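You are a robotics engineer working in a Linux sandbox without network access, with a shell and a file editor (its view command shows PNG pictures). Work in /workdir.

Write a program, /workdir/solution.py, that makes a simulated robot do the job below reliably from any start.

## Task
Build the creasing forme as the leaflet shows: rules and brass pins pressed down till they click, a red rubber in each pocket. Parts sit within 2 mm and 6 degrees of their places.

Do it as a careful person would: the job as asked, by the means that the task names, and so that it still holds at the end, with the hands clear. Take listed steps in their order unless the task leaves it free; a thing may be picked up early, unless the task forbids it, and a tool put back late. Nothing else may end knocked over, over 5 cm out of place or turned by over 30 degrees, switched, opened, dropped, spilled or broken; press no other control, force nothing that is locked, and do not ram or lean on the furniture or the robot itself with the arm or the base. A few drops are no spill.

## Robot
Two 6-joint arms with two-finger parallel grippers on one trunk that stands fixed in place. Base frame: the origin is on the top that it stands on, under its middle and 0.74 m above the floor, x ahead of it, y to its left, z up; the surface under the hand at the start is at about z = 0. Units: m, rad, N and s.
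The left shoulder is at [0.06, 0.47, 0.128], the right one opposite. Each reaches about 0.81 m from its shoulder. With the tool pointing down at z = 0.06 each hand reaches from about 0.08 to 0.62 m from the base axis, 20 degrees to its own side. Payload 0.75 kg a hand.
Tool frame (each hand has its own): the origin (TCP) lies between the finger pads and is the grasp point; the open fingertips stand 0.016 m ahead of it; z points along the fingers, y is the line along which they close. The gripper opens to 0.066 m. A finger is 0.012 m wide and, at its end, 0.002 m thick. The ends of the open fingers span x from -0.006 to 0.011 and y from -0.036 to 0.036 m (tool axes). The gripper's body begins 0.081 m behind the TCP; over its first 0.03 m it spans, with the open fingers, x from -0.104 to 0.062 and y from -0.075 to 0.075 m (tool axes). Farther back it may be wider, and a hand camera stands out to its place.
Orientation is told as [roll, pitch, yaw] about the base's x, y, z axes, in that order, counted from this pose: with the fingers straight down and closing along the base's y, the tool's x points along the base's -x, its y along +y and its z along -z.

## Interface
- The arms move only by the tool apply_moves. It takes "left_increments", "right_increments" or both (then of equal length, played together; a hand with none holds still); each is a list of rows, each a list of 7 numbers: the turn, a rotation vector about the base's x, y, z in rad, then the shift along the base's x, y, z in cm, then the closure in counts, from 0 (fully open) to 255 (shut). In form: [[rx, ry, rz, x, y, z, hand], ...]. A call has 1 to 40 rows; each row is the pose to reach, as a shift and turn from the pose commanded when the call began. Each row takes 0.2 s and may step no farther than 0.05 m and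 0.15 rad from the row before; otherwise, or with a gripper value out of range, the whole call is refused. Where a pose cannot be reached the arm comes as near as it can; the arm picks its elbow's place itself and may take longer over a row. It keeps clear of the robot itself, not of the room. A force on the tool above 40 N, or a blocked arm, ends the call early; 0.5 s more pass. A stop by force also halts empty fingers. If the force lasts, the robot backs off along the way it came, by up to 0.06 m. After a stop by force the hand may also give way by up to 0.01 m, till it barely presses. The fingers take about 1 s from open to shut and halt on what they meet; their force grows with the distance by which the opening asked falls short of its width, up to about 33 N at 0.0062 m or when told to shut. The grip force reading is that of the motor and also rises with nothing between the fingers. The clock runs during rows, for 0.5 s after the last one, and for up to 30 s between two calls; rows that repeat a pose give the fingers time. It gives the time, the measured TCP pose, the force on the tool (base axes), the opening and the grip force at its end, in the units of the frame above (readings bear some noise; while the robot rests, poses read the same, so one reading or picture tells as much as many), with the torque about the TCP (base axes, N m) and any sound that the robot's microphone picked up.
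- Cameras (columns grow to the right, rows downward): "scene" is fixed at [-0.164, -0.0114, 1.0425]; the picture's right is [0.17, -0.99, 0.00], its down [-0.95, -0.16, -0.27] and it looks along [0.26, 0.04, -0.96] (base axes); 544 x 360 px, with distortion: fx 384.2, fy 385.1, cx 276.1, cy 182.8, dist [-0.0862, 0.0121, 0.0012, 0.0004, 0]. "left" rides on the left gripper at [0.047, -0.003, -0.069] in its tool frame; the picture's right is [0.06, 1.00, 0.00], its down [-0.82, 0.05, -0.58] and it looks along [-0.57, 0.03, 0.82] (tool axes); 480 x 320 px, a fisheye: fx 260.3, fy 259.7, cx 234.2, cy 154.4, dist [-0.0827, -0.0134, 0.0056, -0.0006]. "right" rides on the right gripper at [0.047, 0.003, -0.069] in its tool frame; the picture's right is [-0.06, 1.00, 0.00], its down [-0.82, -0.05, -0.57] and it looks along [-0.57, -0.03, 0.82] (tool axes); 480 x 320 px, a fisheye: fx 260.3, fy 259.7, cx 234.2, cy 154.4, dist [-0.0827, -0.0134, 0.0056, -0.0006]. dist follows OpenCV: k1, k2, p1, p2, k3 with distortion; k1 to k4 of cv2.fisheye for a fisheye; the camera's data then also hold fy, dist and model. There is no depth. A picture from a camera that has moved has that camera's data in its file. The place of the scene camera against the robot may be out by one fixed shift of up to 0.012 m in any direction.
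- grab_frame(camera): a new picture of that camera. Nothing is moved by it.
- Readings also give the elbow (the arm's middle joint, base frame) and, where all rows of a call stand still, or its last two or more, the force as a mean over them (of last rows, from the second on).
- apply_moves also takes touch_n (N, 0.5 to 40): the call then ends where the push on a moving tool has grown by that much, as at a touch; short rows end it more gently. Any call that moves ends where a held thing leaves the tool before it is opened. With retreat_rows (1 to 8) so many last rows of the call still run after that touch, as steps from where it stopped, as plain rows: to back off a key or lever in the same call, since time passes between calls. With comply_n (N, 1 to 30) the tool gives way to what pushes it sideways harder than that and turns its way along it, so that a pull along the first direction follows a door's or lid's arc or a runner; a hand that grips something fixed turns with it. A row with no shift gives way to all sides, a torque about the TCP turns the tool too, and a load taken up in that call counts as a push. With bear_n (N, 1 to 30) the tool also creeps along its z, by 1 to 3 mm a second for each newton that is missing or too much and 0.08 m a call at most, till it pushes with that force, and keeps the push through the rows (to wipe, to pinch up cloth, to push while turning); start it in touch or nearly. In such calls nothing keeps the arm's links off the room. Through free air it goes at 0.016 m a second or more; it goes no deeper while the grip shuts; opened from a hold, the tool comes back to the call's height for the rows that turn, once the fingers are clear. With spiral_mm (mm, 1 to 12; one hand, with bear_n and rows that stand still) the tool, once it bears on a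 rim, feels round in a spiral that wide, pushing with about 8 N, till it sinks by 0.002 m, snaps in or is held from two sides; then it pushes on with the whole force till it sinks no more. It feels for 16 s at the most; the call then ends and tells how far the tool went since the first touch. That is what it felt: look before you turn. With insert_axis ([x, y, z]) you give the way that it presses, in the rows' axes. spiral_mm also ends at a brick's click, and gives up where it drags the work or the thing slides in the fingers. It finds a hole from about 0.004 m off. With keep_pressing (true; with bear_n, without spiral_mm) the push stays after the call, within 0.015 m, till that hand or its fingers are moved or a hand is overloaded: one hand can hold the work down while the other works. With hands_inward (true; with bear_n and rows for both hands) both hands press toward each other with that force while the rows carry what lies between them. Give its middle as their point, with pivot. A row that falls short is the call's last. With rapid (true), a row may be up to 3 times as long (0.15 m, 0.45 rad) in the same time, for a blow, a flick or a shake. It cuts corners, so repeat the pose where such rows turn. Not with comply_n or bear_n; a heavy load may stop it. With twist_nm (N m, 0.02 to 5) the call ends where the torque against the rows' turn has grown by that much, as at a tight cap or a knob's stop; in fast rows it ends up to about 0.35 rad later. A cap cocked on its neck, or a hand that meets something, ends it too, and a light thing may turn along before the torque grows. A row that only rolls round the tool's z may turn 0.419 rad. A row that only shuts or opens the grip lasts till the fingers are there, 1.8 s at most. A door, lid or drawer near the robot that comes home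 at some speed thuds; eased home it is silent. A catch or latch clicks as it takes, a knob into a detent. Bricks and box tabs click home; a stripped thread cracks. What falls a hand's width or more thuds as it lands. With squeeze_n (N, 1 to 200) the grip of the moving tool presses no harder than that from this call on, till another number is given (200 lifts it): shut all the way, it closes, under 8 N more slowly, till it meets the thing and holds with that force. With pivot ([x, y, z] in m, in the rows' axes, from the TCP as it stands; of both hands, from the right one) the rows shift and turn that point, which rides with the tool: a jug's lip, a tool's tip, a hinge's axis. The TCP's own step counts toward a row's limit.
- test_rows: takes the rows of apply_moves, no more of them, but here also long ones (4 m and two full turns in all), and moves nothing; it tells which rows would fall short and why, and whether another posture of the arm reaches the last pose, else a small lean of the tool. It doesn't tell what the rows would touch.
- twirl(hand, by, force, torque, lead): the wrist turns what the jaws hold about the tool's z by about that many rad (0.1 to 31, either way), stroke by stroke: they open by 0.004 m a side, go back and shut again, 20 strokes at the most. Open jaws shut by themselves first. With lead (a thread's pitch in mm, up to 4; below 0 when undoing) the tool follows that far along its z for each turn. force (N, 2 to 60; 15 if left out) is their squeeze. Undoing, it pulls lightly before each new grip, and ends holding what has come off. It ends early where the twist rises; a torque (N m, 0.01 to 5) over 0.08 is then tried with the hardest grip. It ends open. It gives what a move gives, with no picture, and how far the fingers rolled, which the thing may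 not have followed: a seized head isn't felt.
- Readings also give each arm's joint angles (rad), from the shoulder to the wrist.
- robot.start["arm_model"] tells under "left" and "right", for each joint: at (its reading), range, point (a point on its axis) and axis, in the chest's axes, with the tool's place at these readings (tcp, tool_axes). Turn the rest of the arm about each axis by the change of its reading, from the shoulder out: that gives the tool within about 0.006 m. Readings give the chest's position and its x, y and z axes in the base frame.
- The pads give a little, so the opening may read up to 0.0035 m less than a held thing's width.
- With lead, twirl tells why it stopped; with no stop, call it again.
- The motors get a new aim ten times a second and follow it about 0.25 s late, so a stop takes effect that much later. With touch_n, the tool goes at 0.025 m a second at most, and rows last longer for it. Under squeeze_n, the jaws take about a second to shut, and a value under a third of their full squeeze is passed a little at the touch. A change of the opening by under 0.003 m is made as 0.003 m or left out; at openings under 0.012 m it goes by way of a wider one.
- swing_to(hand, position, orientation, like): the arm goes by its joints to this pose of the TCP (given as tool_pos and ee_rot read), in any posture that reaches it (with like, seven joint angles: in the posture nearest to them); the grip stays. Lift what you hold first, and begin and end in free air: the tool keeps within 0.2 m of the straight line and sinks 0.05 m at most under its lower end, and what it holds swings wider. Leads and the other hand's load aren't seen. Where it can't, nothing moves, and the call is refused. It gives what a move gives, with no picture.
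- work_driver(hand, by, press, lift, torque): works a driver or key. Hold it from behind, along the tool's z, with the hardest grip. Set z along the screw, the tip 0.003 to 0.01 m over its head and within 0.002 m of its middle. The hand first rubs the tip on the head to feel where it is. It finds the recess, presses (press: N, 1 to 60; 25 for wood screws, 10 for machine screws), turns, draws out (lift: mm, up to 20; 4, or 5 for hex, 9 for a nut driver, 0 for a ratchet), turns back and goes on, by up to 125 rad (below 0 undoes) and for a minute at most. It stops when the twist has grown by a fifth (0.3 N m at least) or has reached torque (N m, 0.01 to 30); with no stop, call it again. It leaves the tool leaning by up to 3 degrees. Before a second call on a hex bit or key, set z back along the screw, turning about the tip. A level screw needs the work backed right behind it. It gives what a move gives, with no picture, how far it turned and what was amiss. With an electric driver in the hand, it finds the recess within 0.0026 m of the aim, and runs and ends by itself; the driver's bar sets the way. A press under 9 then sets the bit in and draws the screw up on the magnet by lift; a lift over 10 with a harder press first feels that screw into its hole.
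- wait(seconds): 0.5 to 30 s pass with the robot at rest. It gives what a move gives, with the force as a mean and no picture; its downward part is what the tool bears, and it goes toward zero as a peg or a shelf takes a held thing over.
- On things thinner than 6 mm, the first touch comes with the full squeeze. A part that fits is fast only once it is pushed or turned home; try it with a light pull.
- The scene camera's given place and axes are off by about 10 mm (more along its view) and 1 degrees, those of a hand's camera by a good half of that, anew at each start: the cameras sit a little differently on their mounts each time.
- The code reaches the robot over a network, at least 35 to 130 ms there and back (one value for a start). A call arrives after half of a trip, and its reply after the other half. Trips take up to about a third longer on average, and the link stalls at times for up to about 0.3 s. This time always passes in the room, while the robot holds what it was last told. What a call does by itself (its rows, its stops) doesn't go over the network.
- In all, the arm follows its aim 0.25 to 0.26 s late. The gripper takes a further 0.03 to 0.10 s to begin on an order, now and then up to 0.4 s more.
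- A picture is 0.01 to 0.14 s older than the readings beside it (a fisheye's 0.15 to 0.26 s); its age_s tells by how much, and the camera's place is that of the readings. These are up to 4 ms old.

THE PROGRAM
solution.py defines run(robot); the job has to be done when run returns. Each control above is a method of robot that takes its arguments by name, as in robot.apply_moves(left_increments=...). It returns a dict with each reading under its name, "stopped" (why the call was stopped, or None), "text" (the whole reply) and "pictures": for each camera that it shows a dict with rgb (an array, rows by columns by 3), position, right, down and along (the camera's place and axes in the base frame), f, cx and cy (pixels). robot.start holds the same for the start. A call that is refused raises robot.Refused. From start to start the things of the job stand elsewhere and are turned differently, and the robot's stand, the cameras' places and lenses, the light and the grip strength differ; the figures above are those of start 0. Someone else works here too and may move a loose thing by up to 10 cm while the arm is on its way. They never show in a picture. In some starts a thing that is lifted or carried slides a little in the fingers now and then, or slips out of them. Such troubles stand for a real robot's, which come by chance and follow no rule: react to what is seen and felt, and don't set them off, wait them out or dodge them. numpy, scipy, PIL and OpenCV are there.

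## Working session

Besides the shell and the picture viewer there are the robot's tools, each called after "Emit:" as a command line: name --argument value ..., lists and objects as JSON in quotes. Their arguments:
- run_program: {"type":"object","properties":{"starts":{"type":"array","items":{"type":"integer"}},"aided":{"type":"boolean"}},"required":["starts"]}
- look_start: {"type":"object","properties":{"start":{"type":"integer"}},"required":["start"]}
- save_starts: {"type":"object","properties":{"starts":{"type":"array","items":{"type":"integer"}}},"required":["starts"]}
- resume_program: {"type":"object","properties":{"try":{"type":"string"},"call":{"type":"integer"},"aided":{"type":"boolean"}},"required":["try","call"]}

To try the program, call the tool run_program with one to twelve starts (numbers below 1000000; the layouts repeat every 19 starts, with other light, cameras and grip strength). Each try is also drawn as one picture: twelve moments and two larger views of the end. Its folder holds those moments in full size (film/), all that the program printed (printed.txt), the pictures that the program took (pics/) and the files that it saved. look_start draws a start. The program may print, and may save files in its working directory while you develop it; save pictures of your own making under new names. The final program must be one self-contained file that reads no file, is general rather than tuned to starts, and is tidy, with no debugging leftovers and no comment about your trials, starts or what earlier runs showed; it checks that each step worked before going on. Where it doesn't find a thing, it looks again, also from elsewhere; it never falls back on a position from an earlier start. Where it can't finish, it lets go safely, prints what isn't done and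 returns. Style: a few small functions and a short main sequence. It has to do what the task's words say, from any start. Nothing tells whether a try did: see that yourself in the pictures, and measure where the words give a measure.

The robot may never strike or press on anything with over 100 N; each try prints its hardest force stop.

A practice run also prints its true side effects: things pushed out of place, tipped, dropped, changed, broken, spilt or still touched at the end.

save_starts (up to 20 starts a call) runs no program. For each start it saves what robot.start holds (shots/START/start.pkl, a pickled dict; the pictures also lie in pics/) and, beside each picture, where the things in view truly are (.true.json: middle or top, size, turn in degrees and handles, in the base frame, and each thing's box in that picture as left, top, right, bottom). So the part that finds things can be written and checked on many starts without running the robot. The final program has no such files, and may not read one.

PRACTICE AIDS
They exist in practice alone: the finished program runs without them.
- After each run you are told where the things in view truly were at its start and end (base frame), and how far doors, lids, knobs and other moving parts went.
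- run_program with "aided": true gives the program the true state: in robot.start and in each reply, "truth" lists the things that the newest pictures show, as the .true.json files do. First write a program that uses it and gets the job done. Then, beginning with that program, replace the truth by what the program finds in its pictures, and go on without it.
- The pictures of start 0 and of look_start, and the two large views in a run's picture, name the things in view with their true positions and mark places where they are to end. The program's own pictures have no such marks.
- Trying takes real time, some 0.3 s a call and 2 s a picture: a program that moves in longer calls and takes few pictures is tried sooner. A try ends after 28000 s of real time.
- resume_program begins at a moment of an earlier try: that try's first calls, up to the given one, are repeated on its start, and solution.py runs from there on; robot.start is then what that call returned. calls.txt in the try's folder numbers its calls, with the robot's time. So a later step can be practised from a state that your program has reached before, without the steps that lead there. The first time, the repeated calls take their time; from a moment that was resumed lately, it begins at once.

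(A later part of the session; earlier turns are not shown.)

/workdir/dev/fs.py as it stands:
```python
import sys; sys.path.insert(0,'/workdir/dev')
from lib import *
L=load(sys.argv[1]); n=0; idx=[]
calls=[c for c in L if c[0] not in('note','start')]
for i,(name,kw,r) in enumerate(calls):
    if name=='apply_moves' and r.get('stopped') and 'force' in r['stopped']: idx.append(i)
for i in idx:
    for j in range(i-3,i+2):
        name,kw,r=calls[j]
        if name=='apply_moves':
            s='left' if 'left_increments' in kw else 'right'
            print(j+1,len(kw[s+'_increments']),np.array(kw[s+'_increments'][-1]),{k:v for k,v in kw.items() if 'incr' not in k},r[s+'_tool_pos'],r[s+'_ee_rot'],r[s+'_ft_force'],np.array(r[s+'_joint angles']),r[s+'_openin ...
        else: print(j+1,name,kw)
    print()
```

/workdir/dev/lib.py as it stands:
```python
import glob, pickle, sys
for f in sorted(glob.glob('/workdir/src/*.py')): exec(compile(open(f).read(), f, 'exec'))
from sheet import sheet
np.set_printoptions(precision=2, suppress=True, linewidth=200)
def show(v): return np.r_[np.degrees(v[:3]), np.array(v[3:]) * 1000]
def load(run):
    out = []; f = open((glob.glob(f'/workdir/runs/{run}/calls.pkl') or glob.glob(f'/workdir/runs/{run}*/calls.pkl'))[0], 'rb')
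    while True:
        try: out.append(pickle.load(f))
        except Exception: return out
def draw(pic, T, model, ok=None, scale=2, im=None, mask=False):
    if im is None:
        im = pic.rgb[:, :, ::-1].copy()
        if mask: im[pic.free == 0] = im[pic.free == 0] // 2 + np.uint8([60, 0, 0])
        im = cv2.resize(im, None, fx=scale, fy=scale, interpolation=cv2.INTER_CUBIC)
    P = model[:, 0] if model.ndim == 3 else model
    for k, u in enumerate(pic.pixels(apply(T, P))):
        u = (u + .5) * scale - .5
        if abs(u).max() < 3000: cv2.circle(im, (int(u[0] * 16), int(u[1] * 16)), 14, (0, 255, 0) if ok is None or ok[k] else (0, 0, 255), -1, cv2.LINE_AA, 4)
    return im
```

```bash
cd /workdir && ls && wc -l src/*.py && head -70 runs/053_start2285/out.txt | cut -c1-220
```

```text
dev
final_v1.py
pics
runs
shots
solution.py
src
src_v1
src_v10
src_v11
src_v12
src_v2
src_v3
src_v4
src_v5
src_v6
src_v7
src_v8
src_v9
start0
v
  207 src/10_base.py
  129 src/20_things.py
  225 src/30_arm.py
  239 src/40_find.py
  532 src/50_work.py
  207 src/60_main.py
 1539 total
survey forme 768 0.99 0.91 [-12.49   2.13  89.76 449.71 -36.93   6.95]
offsets [-0.   -0.13 -0.76 11.17 -1.93 -0.17] [401.45  24.9 ] 91.98623237991286 [0.07 0.03 0.   0.   0.   0.02]
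fingers 172 0.9662921348314607 [-0.28  0.26  0.18 -3.42 -5.55  0.4 ]
offsets [-0.   -0.25 -0.86 10.89 -2.02 -0.16] [408.71  23.88] 91.79496489474012 [0.07 0.03 0.   0.   0.   0.02]
      sight forme 528 1.00 [-0.36 -0.03 -0.21 -0.97  0.49 -1.76]
offsets [-0.02  0.61 -2.26 10.79 -1.31 -0.28] [410.44  24.77] 92.03851131950452 [0.96 0.18 0.26 0.26 0.61 0.55]
      sight forme 543 1.00 [-0.08  0.03 -0.12 -0.68  1.53  1.77]
offsets [-0.04  0.43 -2.06 10.77 -1.28 -0.3 ] [410.5   23.54] 92.071115547714 [1.19 0.22 0.38 0.62 1.08 1.24]
      sight forme 521 0.99 [-0.21  0.21  0.19  2.88 -1.55  1.37]
offsets [ 0.11 -0.   -1.36 10.78 -1.47 -0.47] [407.85  23.87] 92.33110745527907 [1.37 0.79 0.68 2.37 1.37 1.85]
      sight forme 649 1.00 [ 0.13  0.37  0.1  -0.97  0.56  0.81]
offsets [ 0.13 -0.13 -1.16 10.86 -1.49 -1.4 ] [406.61  24.18] 93.26814158790542 [0.76 0.75 0.86 2.54 1.31 2.09]
survey forme 723 0.99 0.85 [  0.05  -1.39  92.88 431.48  -8.17   7.11]
offsets [-0.   -1.07 -0.21  1.21  1.03  0.11] [423.03 -10.33] 92.86004204462132 [0.   0.03 0.   0.   0.   0.03]
fingers 172 0.9662921348314607 [-0.23 -0.02  0.23 -1.69  0.71 -8.78]
offsets [ 0.   -0.13 -0.08  1.46 -0.01  0.11] [426.09 -14.63] 92.6454982720739 [0.02 0.02 0.   0.   0.   0.  ]
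      sight forme 526 1.00 [ 0.09  0.11  0.16  3.95  2.77 -0.88]
offsets [-0.   -0.19  0.09  1.78  0.01 -3.54] [419.84 -18.22] 88.88912655893911 [0.06 0.21 0.45 0.48 0.12 0.45]
      sight forme 521 0.99 [0.26 0.35 0.06 1.35 0.42 0.31]
offsets [-0.01 -0.3   0.27  1.85  0.06 -4.  ] [418.47 -18.15] 88.40682452572689 [0.97 1.13 0.57 0.84 0.41 0.61]
      sight forme 558 1.00 [-0.07 -0.47 -0.17 -2.43 -2.45  0.55]
offsets [-0.07 -0.33  0.3   1.77 -0.01 -3.69] [420.02 -17.21] 88.82932458247743 [1.06 1.8  0.65 2.01 2.09 0.8 ]
      sight forme 495 1.00 [ 0.21 -0.02  0.04  0.1   0.51  0.22]
offsets [-0.1  -0.31  0.25  1.74  0.05 -3.35] [420.66 -16.8 ] 89.19405115533564 [0.84 1.79 0.72 1.98 2.18 0.83]
survey rack of long rules 196 0.62 0.94 [   1.67   -4.08   74.7   398.51 -295.35   19.05]
brass pin [('right', 6.4, 35, array([119.,  18.]))] True 90.0
      sight rack of long rules 121 0.50 [ 3.41 -2.66 -0.86 -4.5  -9.14 -1.8 ]
      sight rack of long rules 73 0.46 [-0.05  0.32  0.31 -0.35  1.17 -0.3 ]
      sight rack of long rules 57 0.47 [-0.12  0.31  0.03 -0.14  1.48 -0.94]
      sight rack of long rules 38 0.49 [0.18 0.06 0.16 0.06 0.44 0.23]
      sight rack of long rules 31 0.41 [ 0.18  0.01  0.02  0.21  0.48 -0.32]
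  failed the rack of long rules was not seen
TROUBLE Starting afresh: the rack of long rules was not seen.
PIN LOST
checkpoint 42
survey rack of long rules 216 0.68 0.92 [   0.43   -3.15   75.09  398.88 -297.01   20.77]
brass pin [('right', 6.4, 35, array([119.,  18.]))] False 119.9
      sight rack of long rules 118 0.53 [ 1.08 -2.18  0.72 -4.08 -5.49 -2.82]
      sight rack of long rules 84 0.47 [ 0.52 -0.09 -0.65 -1.41 -1.49  0.07]
      sight rack of long rules 56 0.52 [ 0.44  0.27 -0.19 -0.39  0.2  -0.24]
      sight rack of long rules 40 0.41 [-0.03  0.05  0.12 -0.41  0.31 -0.7 ]
  failed the rack of long rules was not seen
TROUBLE Starting afresh: the rack of long rules was not seen.
checkpoint 55
survey rack of long rules 203 0.64 0.91 [   0.43   -3.49   75.15  398.91 -296.39   20.3 ]
brass pin [('right', 6.5, 35, array([119.,  18.]))] False 147.9
      sight rack of long rules 111 0.45 [ 2.9  -1.62  0.59 -3.68 -2.07  4.16]
      sight rack of long rules 83 0.47 [ 0.23 -0.49 -0.22  0.21  1.12  0.64]
      sight rack of long rules 50 0.42 [-0.27  0.2   0.04 -0.3   0.82  0.61]
      sight rack of long rules 50 0.43 [-0.05  0.09  0.15 -0.4  -0.07  0.4 ]
      sight rack of long rules 50 0.43 [ 0.04 -0.02 -0.07 -1.18 -0.3  -0.44]
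    * 169.4 stopped in row 2 (right hand): the force on the tool passed its limit at 40 N (the readings are from after the stop); the commanded pose is now the measured one
  failed stopped in row 2 (right hand): the force on the tool passed its limit at 40 N (the readings are from after the stop); the commanded pose is now the measured one
TROUBLE Starting afresh: stopped in row 2 (right hand): the force on the tool passed its limit at 40 N (the readings are from after the stop); the commanded pose is now the measured one.
checkpoint 71
survey rack of long rules 195 0.61 0.94 [   0.19   -3.66   75.28  401.48 -294.43   20.18]
brass pin [('right', 6.5, 35, array([119.,  18.]))] False 178.6
      sight rack of long rules 86 0.58 [ 3.16 -2.13  0.79 -4.37 -5.38 -4.6 ]
      sight rack of long rules 90 0.64 [-1.11 -0.28 -0.44 -0.64  0.7   1.5 ]
      sight rack of long rules 52 0.43 [ 0.43  0.05  0.08 -0.69 -1.29  0.45]
      sight rack of long rules 40 0.41 [ 0.05 -0.14  0.1   0.12  0.42  0.25]
  failed the rack of long rules was not seen
TROUBLE Starting afresh: the rack of long rules was not seen.
checkpoint 84
survey rack of long rules 210 0.66 0.94 [  -0.33   -2.93   75.48  401.47 -294.45   21.32]
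brass pin [('right', 6.6, 35, array([119.,  18.]))] False 205.4
      sight rack of long rules 101 0.46 [ 0.3  -1.28  0.   -4.85 -0.11 -3.42]
      sight rack of long rules 64 0.36 [-0.39 -0.66 -0.25 -0.64  1.62 -0.31]
      sight rack of long rules 49 0.41 [ 0.03 -0.29 -0.09 -0.13  0.95  0.03]
      sight rack of long rules 57 0.56 [-0.38 -0.71 -0.19 -1.13  0.7   0.57]
```

```bash
cd /workdir && python3 dev/fs.py 053_start2285 | cut -c1-250 | head -40; cat dev/pinst.py | head -80
```

```text
66 grab_frame {'camera': 'right'}
67 3 [ -0.01   0.01   0.01  -0.09   0.05  -0.89 162.  ] {} [0.4193, -0.3917, 0.0241] [0.07, -0.48, 1.745] [-14.0, -4.6, 35.2] [-0.03  0.34  0.    1.92  0.51  1.12 -2.07] 0.0253 
68 grab_frame {'camera': 'right'}
69 3 [ -0.01  -0.     0.01   0.41  -0.07  -0.6  162.  ] {} [0.4201, -0.391, 0.024] [0.07, -0.48, 1.747] [1.2, 1.3, 2.3] [-0.02  0.35  0.    1.91  0.51  1.12 -2.07] 0.0243 stopped in row 2 (right hand):
70 6 [ -0.02  -0.02  -0.02   0.38  -0.27   5.12 162.  ] {} [0.4209, -0.3942, 0.0634] [0.075, -0.461, 1.721] [-1.8, -0.2, -8.0] [-0.02  0.26  0.    1.87  0.47  1.21 -1.98] 0.0243 


TEST = dict(stand=True)
_changes_grip, _deliver = changes_grip, deliver
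def changes_grip(forme, move, goal): return TEST['stand'] is not None and TEST['stand'] or TEST['stand'] is None and _changes_grip(forme, move, goal)
def deliver(forme, move, goal): return (set_down if TEST['stand'] else _deliver)(forme, move, goal)

def run(robot):
    robot = spy(robot)
    arms = [Arm(robot, side) for side in ('left', 'right')]
    arms[0].other, arms[1].other = arms[::-1]
    forme, racks = make_boards()
    find_forme(arms, forme)
    seats, here, lost, last = forme.seats_for(PIN), None, 0, None
    for n in range(22):
        try:
            if here is None:
                rack = find_rack(arms, forme, racks, PIN)
                move = plan(arms, forme, rack, PIN)[1]
            else:
                moves = [best_move([a], forme, forme, [here], t) for t in seats for a in arms]
                good = sorted((m for m in moves if m.cost < 8), key=lambda m: (m.arm is last, -m.cost))[:3]
                move = good[n // 2 % len(good)]
            here, last = None, move.arm
            carry(forme, move, move.target)
        except Trouble as trouble:
            print(f'Starting afresh: {trouble}.')
            clear_away(arms)
            for s in seats: s.full = False
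        here = next((s for s in forme.spots if s.full), None)
        if here is None:
            say('PIN LOST'); break
    TEST['stand'] = None
    globals()['deliver'] = _deliver
    say('END', fit_all(arms, forme, racks, PIN), final_truth(arms))
    clear_away(arms)
```

```bash
cd /workdir && cat src/10_base.py src/20_things.py
```

```text
"""Builds the creasing forme: long, medium and short rules, then rubbers, then brass pins."""
from collections import namedtuple
from contextlib import suppress
from itertools import product

import cv2
import numpy as np
from scipy import ndimage
from scipy.optimize import least_squares
from scipy.spatial.transform import Rotation

MM, DEG = 0.001, np.pi / 180


class Trouble(Exception):
    """A step did not work out."""


# ---------------------------------------------------------------- poses (4 x 4 matrices)

def pose(turn=(0, 0, 0), shift=(0, 0, 0)):
    T = np.eye(4)
    T[:3, :3] = Rotation.from_rotvec(turn).as_matrix()
    T[:3, 3] = shift
    return T


def at(x=0.0, y=0.0, z=0.0, yaw=0.0):
    return pose((0, 0, yaw), (x, y, z))


def from_axes(axes, origin):
    u, _, v = np.linalg.svd(np.array(axes, float).T)
    T = at(*origin)
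    T[:3, :3] = u @ v
    return T


def inv(T):
    return np.linalg.inv(T)


def apply(T, points):
    return np.asarray(points) @ T[:3, :3].T + T[:3, 3]


def gap(start, end):
    """The turn and the shift, in the outer frame, that lead from one pose to another."""
    turn = Rotation.from_matrix(end[:3, :3] @ start[:3, :3].T).as_rotvec()
    return np.r_[turn, end[:3, 3] - start[:3, 3]]


def moved(T, step):
    out = pose(step[:3]) @ T
    out[:3, 3] = T[:3, 3] + step[3:]
    return out


def yaw_of(T):
    return np.arctan2(T[1, 0], T[0, 0])


def unit(v):
    return v / (np.linalg.norm(v, axis=-1, keepdims=True) + 1e-12)


DOWN = pose((0, np.pi, 0))


# ---------------------------------------------------------------- pictures

class Picture:
    def __init__(self, data):
        self.rgb = data['rgb']
        self.pose = from_axes([data['right'], data['down'], data['along']], data['position'])
        self.focal = np.array([data['f'], data.get('fy', data['f'])])
        self.centre = np.array([data['cx'], data['cy']])
        self.dist = np.array(data.get('dist', np.zeros(5)), float)
        self.fisheye = data.get('model') == 'fisheye'
        linear = cv2.GaussianBlur((self.rgb.astype(np.float32) / 255) ** 2.2, (0, 0), 0.6)
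        self.light = linear[..., 0]
        self.warmth, self.redness = linear @ np.float32([1, 0, -1]), linear @ np.float32([1, -1.6, 0])
        self.free, self.share = np.ones(self.rgb.shape[:2], np.uint8), 0

    def pixels(self, points):
        """Where points, given in the camera's frame, appear."""
        k = self.dist
        if self.fisheye:
            r = np.hypot(points[..., 0], points[..., 1]) + 1e-12
            t = np.minimum(np.arctan2(r, points[..., 2]), 1.5)
            flat = points[..., :2] * (t * np.polyval([*k[3::-1], 1], t * t) / r)[..., None]
        else:
            x, y = np.moveaxis(points[..., :2] / np.maximum(points[..., 2:], 1e-3), -1, 0)
            r2 = np.minimum(x * x + y * y, 2)
            gain = np.polyval([k[4], k[1], k[0], 1], r2)
            flat = np.stack([x * gain + 2 * k[2] * x * y + k[3] * (r2 + 2 * x * x),
                             y * gain + 2 * k[3] * x * y + k[2] * (r2 + 2 * y * y)], -1)
        return flat * self.focal + self.centre

    def ground(self, pixel, height):
        """The point at this height that a pixel shows."""
        ray = np.r_[(pixel - self.centre) / self.focal, 1]
        for _ in range(30):
            ray[:2] += (pixel - self.pixels(ray)) / self.focal
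        ray = self.pose[:3, :3] @ ray
        return self.pose[:3, 3] + ray * (height - self.pose[2, 3]) / min(ray[2], -1e-3)

    def log_colour(self):
        return np.moveaxis(np.log(cv2.GaussianBlur(np.float32(self.rgb), (0, 0), 0.6) + 10), -1, 0)

    def sample(self, image, pixels, outside=0.0):
        return ndimage.map_coordinates(image, [pixels[..., 1], pixels[..., 0]], order=1, cval=outside)

    def hide(self, pixels, margin=4):
        outline = [np.int32(np.clip(pixels, -2000, 2000))]
        cv2.fillPoly(self.free, outline, 0)
        cv2.polylines(self.free, outline, True, 0, 2 * margin)


# ---------------------------------------------------------------- fitting edge models
# An edge model is an array of samples: a point, the edge's direction, and the way to its brighter side.

def edge(a, b, brighter, step=3 * MM, trim=1 * MM):
    a, b = np.array(a, float), np.array(b, float)
    length = np.linalg.norm(b - a)
    count = max(1, int((length - 2 * trim) / step))
    along = trim + (np.arange(count) + 0.5) / count * (length - 2 * trim)
    return np.array([[a + unit(b - a) * s, unit(b - a), brighter] for s in along])


def rectangle(T, length, width, sign=1, step=3 * MM):
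    """The rim of a dark patch in the plane z = 0 of T, or with sign -1 of a bright one."""
    corners = apply(T, np.array([[1, -1, 0], [1, 1, 0], [-1, 1, 0], [-1, -1, 0]]) * [length / 2, width / 2, 0])
    return np.vstack([edge(a, b, sign * np.cross(unit(b - a), T[:3, 2]), step)
                      for a, b in zip(corners, np.roll(corners, -1, 0))])


def circle(T, radius, sign=1):
    angles = np.arange(20) * np.pi / 10
    out = np.c_[np.cos(angles), np.sin(angles), 0 * angles] @ T[:3, :3].T
    return np.stack([T[:3, 3] + radius * out, np.cross(T[:3, 2], out), sign * out], 1)


def outline(corners, T):
    """The outline of a bright convex body with these corners, at the pose T in the camera's frame."""
    seen = apply(T, corners)
    hull = corners[cv2.convexHull(np.float32(seen[:, :2] / seen[:, 2:]), returnPoints=False)[:, 0]]
    eye, parts = inv(T)[:3, 3], []
    for a, b in zip(hull, np.roll(hull, -1, 0)):
        across = unit(np.cross(b - a, a - eye))
        parts.append(edge(a, b, across * np.sign(across @ (corners.mean(0) - a)), 1 * MM, 0.1 * np.linalg.norm(b - a)))
    return np.vstack(parts)


def find_edges(pic, image, T, model, reach, contrast=0.012):
    """Searches across each sample for a step up in the image; gives its place, normal, and what was in view and found."""
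    points = apply(T, model[:, 0])
    here = pic.pixels(points)
    along, bright = (pic.pixels(points + 1e-4 * model[:, k] @ T[:3, :3].T) - here for k in (1, 2))
    along = unit(along)
    normal = np.c_[-along[:, 1], along[:, 0]]
    normal *= np.sign((normal * bright).sum(1))[:, None]
    offsets = np.arange(-reach - 1, reach + 1.1, 0.5)
    line = here[:, None] + normal[:, None] * offsets[:, None]
    profile = sum(pic.sample(image, line + k * along[:, None], np.nan) for k in (-1, 0, 1)) / 3
    slope, offsets = np.nan_to_num(profile[:, 2:] - profile[:, :-2]), offsets[1:-1]
    peak = (slope[:, 1:-1] >= slope[:, :-2]) & (slope[:, 1:-1] >= slope[:, 2:])
    best = 1 + np.argmax(peak * slope[:, 1:-1] * np.exp(-0.5 * (offsets[1:-1] / reach) ** 2), 1)
    a, b, c = (slope[np.arange(len(best)), best + k] for k in (-1, 0, 1))
    found = here + normal * (offsets[best] + np.clip(0.25 * (a - c) / (a - 2 * b + c - 1e-9), -0.25, 0.25))[:, None]
    in_view = pic.sample(pic.free, here) > 0
    return found, normal, in_view, in_view & (b >= a) & (b >= c) & (b > contrast) & (pic.sample(pic.free, found) > 0)


Fit = namedtuple('Fit', 'pose hits seen share')


def fit_pose(pic, image, guess, model, doubt, reaches=(8, 5, 3, 2), centre=None):
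    """Pose of a model in the camera's frame. The guess is in doubt by these turns and shifts in the frame centre."""
    T, total = guess, np.zeros(6)
    centre = at(z=0.1) if centre is None else centre
    prior = np.diag(1 / np.array(doubt) ** 2)
    for reach in reaches:
        found, normal, in_view, good = find_edges(pic, image, T, model, reach)
        for _ in range(4):
            points = apply(T, model[:, 0])
            here = pic.pixels(points)
            miss = ((here - found) * normal).sum(1)
            slope = np.stack([((pic.pixels(points + 1e-6 * e) - here) * normal).sum(1) / 1e-6 for e in centre[:3, :3].T], 1)
            J = np.c_[np.cross(apply(inv(centre), points), slope), slope]
            weight = good / (1 + (miss / (0.35 * reach)) ** 2) ** 2 / reach
            step = -np.linalg.solve(J.T @ (J * weight[:, None]) + prior, J.T @ (weight * miss) + prior @ total)
            T, total = centre @ pose(step[:3], step[3:]) @ inv(centre) @ T, total + step
    hits = good & (abs(miss) < 1)
    return Fit(T, hits, in_view.sum(), hits.sum() / max(in_view.sum(), 30))


def fit_outline(pic, image, guess, corners, doubt, reaches):
    """Pose of a bright convex body, whose outline is drawn anew once it is roughly found."""
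    for reach in (reaches, reaches[-2:]):
        fit = fit_pose(pic, image, guess, outline(corners, guess), doubt, reach, guess)
        guess = fit.pose
    return fit


def doubt_of(turn, shift):
    return np.r_[np.broadcast_to(turn, 3) * DEG, np.broadcast_to(shift, 3) * MM]


# ---------------------------------------------------------------- the things, as the leaflet and the racks have them

class Kind:
    """A kind of part. Its own frame has the origin in the middle of its top and x along its length.
    Its tint is the colour that it has more of than the wood has, and the one that it has less of."""

    def __init__(self, name, size, proud, grip_depth, squeeze, tilt, tint):
        self.name, self.squeeze, self.tilt, self.tint = name, squeeze, np.array(tilt) * DEG, ['rgb'.index(c) for c in tint]
        self.size, self.proud, self.grip_depth = np.array(size) * MM, proud * MM, grip_depth * MM
        self.corners = np.array([[x, y, z] for x in (-0.5, 0.5) for y in (-0.5, 0.5) for z in (0, -1)]) * self.size
        self.face = pose((-np.pi / 2, 0, 0), self.size * [0, 0.5, -0.5])


LONG = Kind('long rule', (84, 3, 23), 11, 9, 200, (12, 6), 'bg')
MEDIUM = Kind('medium rule', (54, 3, 23), 11, 9, 200, (10, 8), 'bg')
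SHORT = Kind('short rule', (34, 3, 23), 11, 9, 200, (10, 10), 'bg')
RUBBER = Kind('rubber', (28, 16, 18), 13, 8, 20, (14, 8), 'rg')
PIN = Kind('brass pin', (10, 10, 23), 11, 9, 200, (26, 0), 'gb')
RULES = [LONG, MEDIUM, SHORT]
PIN.corners = np.array([[r * np.cos(a), r * np.sin(a), -z] for a in np.arange(24) * np.pi / 12
                        for r, z in ((4.2, 0), (5, 0.8), (5, 22.2), (4.2, 23))]) * MM
BOARD_TOP, RACK_PROUD = 18 * MM, 14.4 * MM


class Seat:
    """A slot, pocket or hole, or a spot where a part stands: its middle on the board's top, with x along its length."""

    def __init__(self, kind, x, y, yaw=0, proud=None, full=False):
        self.kind, self.pose = kind, at(x * MM, y * MM, 0, yaw * DEG)
        self.full, self.fast, self.high, self.goal = full, False, 0, self
        self.top = self.pose @ at(z=kind.proud if proud is None else proud)
        outward = 1 if self.pose[:3, 3] @ self.pose[:3, 1] > 0 else -1
        self.beside = self.pose @ {RUBBER: at(x=22 * MM), PIN: at(y=14 * MM)}.get(kind, at(y=8 * MM * outward))


class Board:
    """The forme or a rack. Each arm keeps its own idea of where the board's top lies, which stays near its anchor if it has one."""

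    def __init__(self, name, size, seats, fixed=False):
        self.name, self.size, self.seats, self.fixed = name, np.array(size) * MM, seats, fixed
        self.pose, self.anchor, self.spots, self.mishap, self.retrieved = {}, {}, [], None, []

    def seats_for(self, kind):
        return [seat for seat in self.seats if seat.kind is kind]

    def place_for(self, arm):
        return self.pose.get(arm, next(iter(self.pose.values())))

    def model(self):
        parts = [rectangle(at(), *self.size, sign=-1, step=4 * MM)]
        for seat in self.seats:
            length, width, _ = seat.kind.size
            play = 0.9 * MM if seat.kind is RUBBER else 0.4 * MM
            if seat.full and seat.kind in RULES:
                parts.append(rectangle(seat.top, length, width - 0.4 * MM))
            elif not seat.full:
                parts.append(circle(seat.pose, width / 2) if seat.kind is PIN else rectangle(seat.pose, length + play, width + play))
        return np.vstack(parts)

    def fit(self, pic, guess, doubt, reaches):
        return fit_pose(pic, pic.warmth, guess, self.model(), doubt, reaches)


class LooseRubber(Board):
    """A rubber that stands on the top: a board with one seat, known by its outline."""
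    least, variants = 0.55, [at(yaw=yaw * DEG) for yaw in range(0, 180, 20)]

    def __init__(self):
        super().__init__('rubber', (28, 16), [Seat(RUBBER, 0, 0, proud=0, full=True)])

    def spot(self, pic):
        return spot_rubbers(pic)

    def fit(self, pic, guess, doubt, reaches):
        return fit_outline(pic, pic.redness, guess, RUBBER.corners, doubt * [0.2, 0.2, 4, 1, 1, 0.3], reaches)


class LyingRule(Board):
    """A rule that has fallen near a place: a board as large as its face, known by its outline."""
    least, variants = 0.65, [at(z=3 * MM), at(z=-14 * MM)]

    def __init__(self, kind, place):
        super().__init__(f'fallen {kind.name}', kind.size[::2] / MM, [])
        self.kind, self.place = kind, place

    def spot(self, pic):
        return [T for T in spot_boards(pic, self.size, steel=True) if np.linalg.norm(gap(T, self.place)[3:]) < 0.09]

    def fit(self, pic, guess, doubt, reaches):
        middle = pic.pixels(apply(guess, np.linspace([-0.3, 0, 0], [0.3, 0, 0], 9) * self.size[0]))
        change = np.array([channel - np.median(pic.sample(channel, middle)) for channel in pic.log_colour()])
        steely = -np.tanh(7 * change.std(0) + 1.6 * np.maximum(-change.mean(0) - 0.6, 0)) / 3
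        return fit_outline(pic, steely, guess, apply(inv(self.kind.face), self.kind.corners), doubt * [0.7, 1, 2, 1, 1, 1.5], reaches)


def make_boards():
    forme = Board('forme', (270, 216),
                  [Seat(LONG, x, 0, 90) for x in (60, 0, -40, -100)]
                  + [Seat(MEDIUM, x, y) for x, y in ((-70, 85), (-70, 47), (30, -85), (30, -47))]
                  + [Seat(SHORT, x, y) for x in (-20, 80) for y in (47, -47)]
                  + [Seat(RUBBER, x, 0, 90) for x in (-70, -20, 30, 80)]
                  + [Seat(PIN, x, y) for x, y in ((119, 18), (100, -88), (-85, -88))], fixed=True)
    rows = (-54, -18, 18, 54)
    long_rack = Board('rack of long rules', (149, 149), [Seat(LONG, x, 22, 90, RACK_PROUD, True) for x in rows]
                      + [Seat(PIN, x, -54, 0, RACK_PROUD, True) for x in (-45, 0, 45)])
    short_rack = Board('rack of short rules', (149, 149),
                       [Seat(kind, x, y, 0, RACK_PROUD, True) for kind, x in ((MEDIUM, -32), (SHORT, 42)) for y in rows])
    return forme, [long_rack, short_rack]


# Outer, end and inner edge of a finger (tool frame, y from its pad), each with the way off the finger.
FINGER = np.array([[[6.3, 2.2, 15], [11.45, 14.45, -12], [0, 1000, 0]],
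                   [[5, -0.2, 16], [-4, -0.1, 16.35], [0, -1000, 0]],
                   [[-5.6, 0.3, 12], [-22.9, 5.15, -35], [0, -1000, 0]]]) * MM
FINGERTIP = 16 * MM
HAND = np.array([[x, y, -81] for x in (-104, 62) for y in (-75, 75)]) * MM


def finger_model(opening):
    return np.vstack([edge((a + [0, opening / 2, 0]) * mirror, (b + [0, opening / 2, 0]) * mirror, off * mirror, 1 * MM, 0)
                      for mirror in np.array([[1, 1, 1], [1, -1, 1]]) for a, b, off in FINGER])


def finger_outline(opening, side):
    corners = np.array([[16, 90, -26], [16, 25, -25], [6.3, 0, 17], [-5, 0, 17], [-40, 9, -70], [-40, 90, -70]]) * MM
    corners = (corners + [0, opening / 2, 0]) * [1, side, 1]
    return np.vstack([np.linspace(a, b, 8) for a, b in zip(corners, np.roll(corners, -1, 0))])
```

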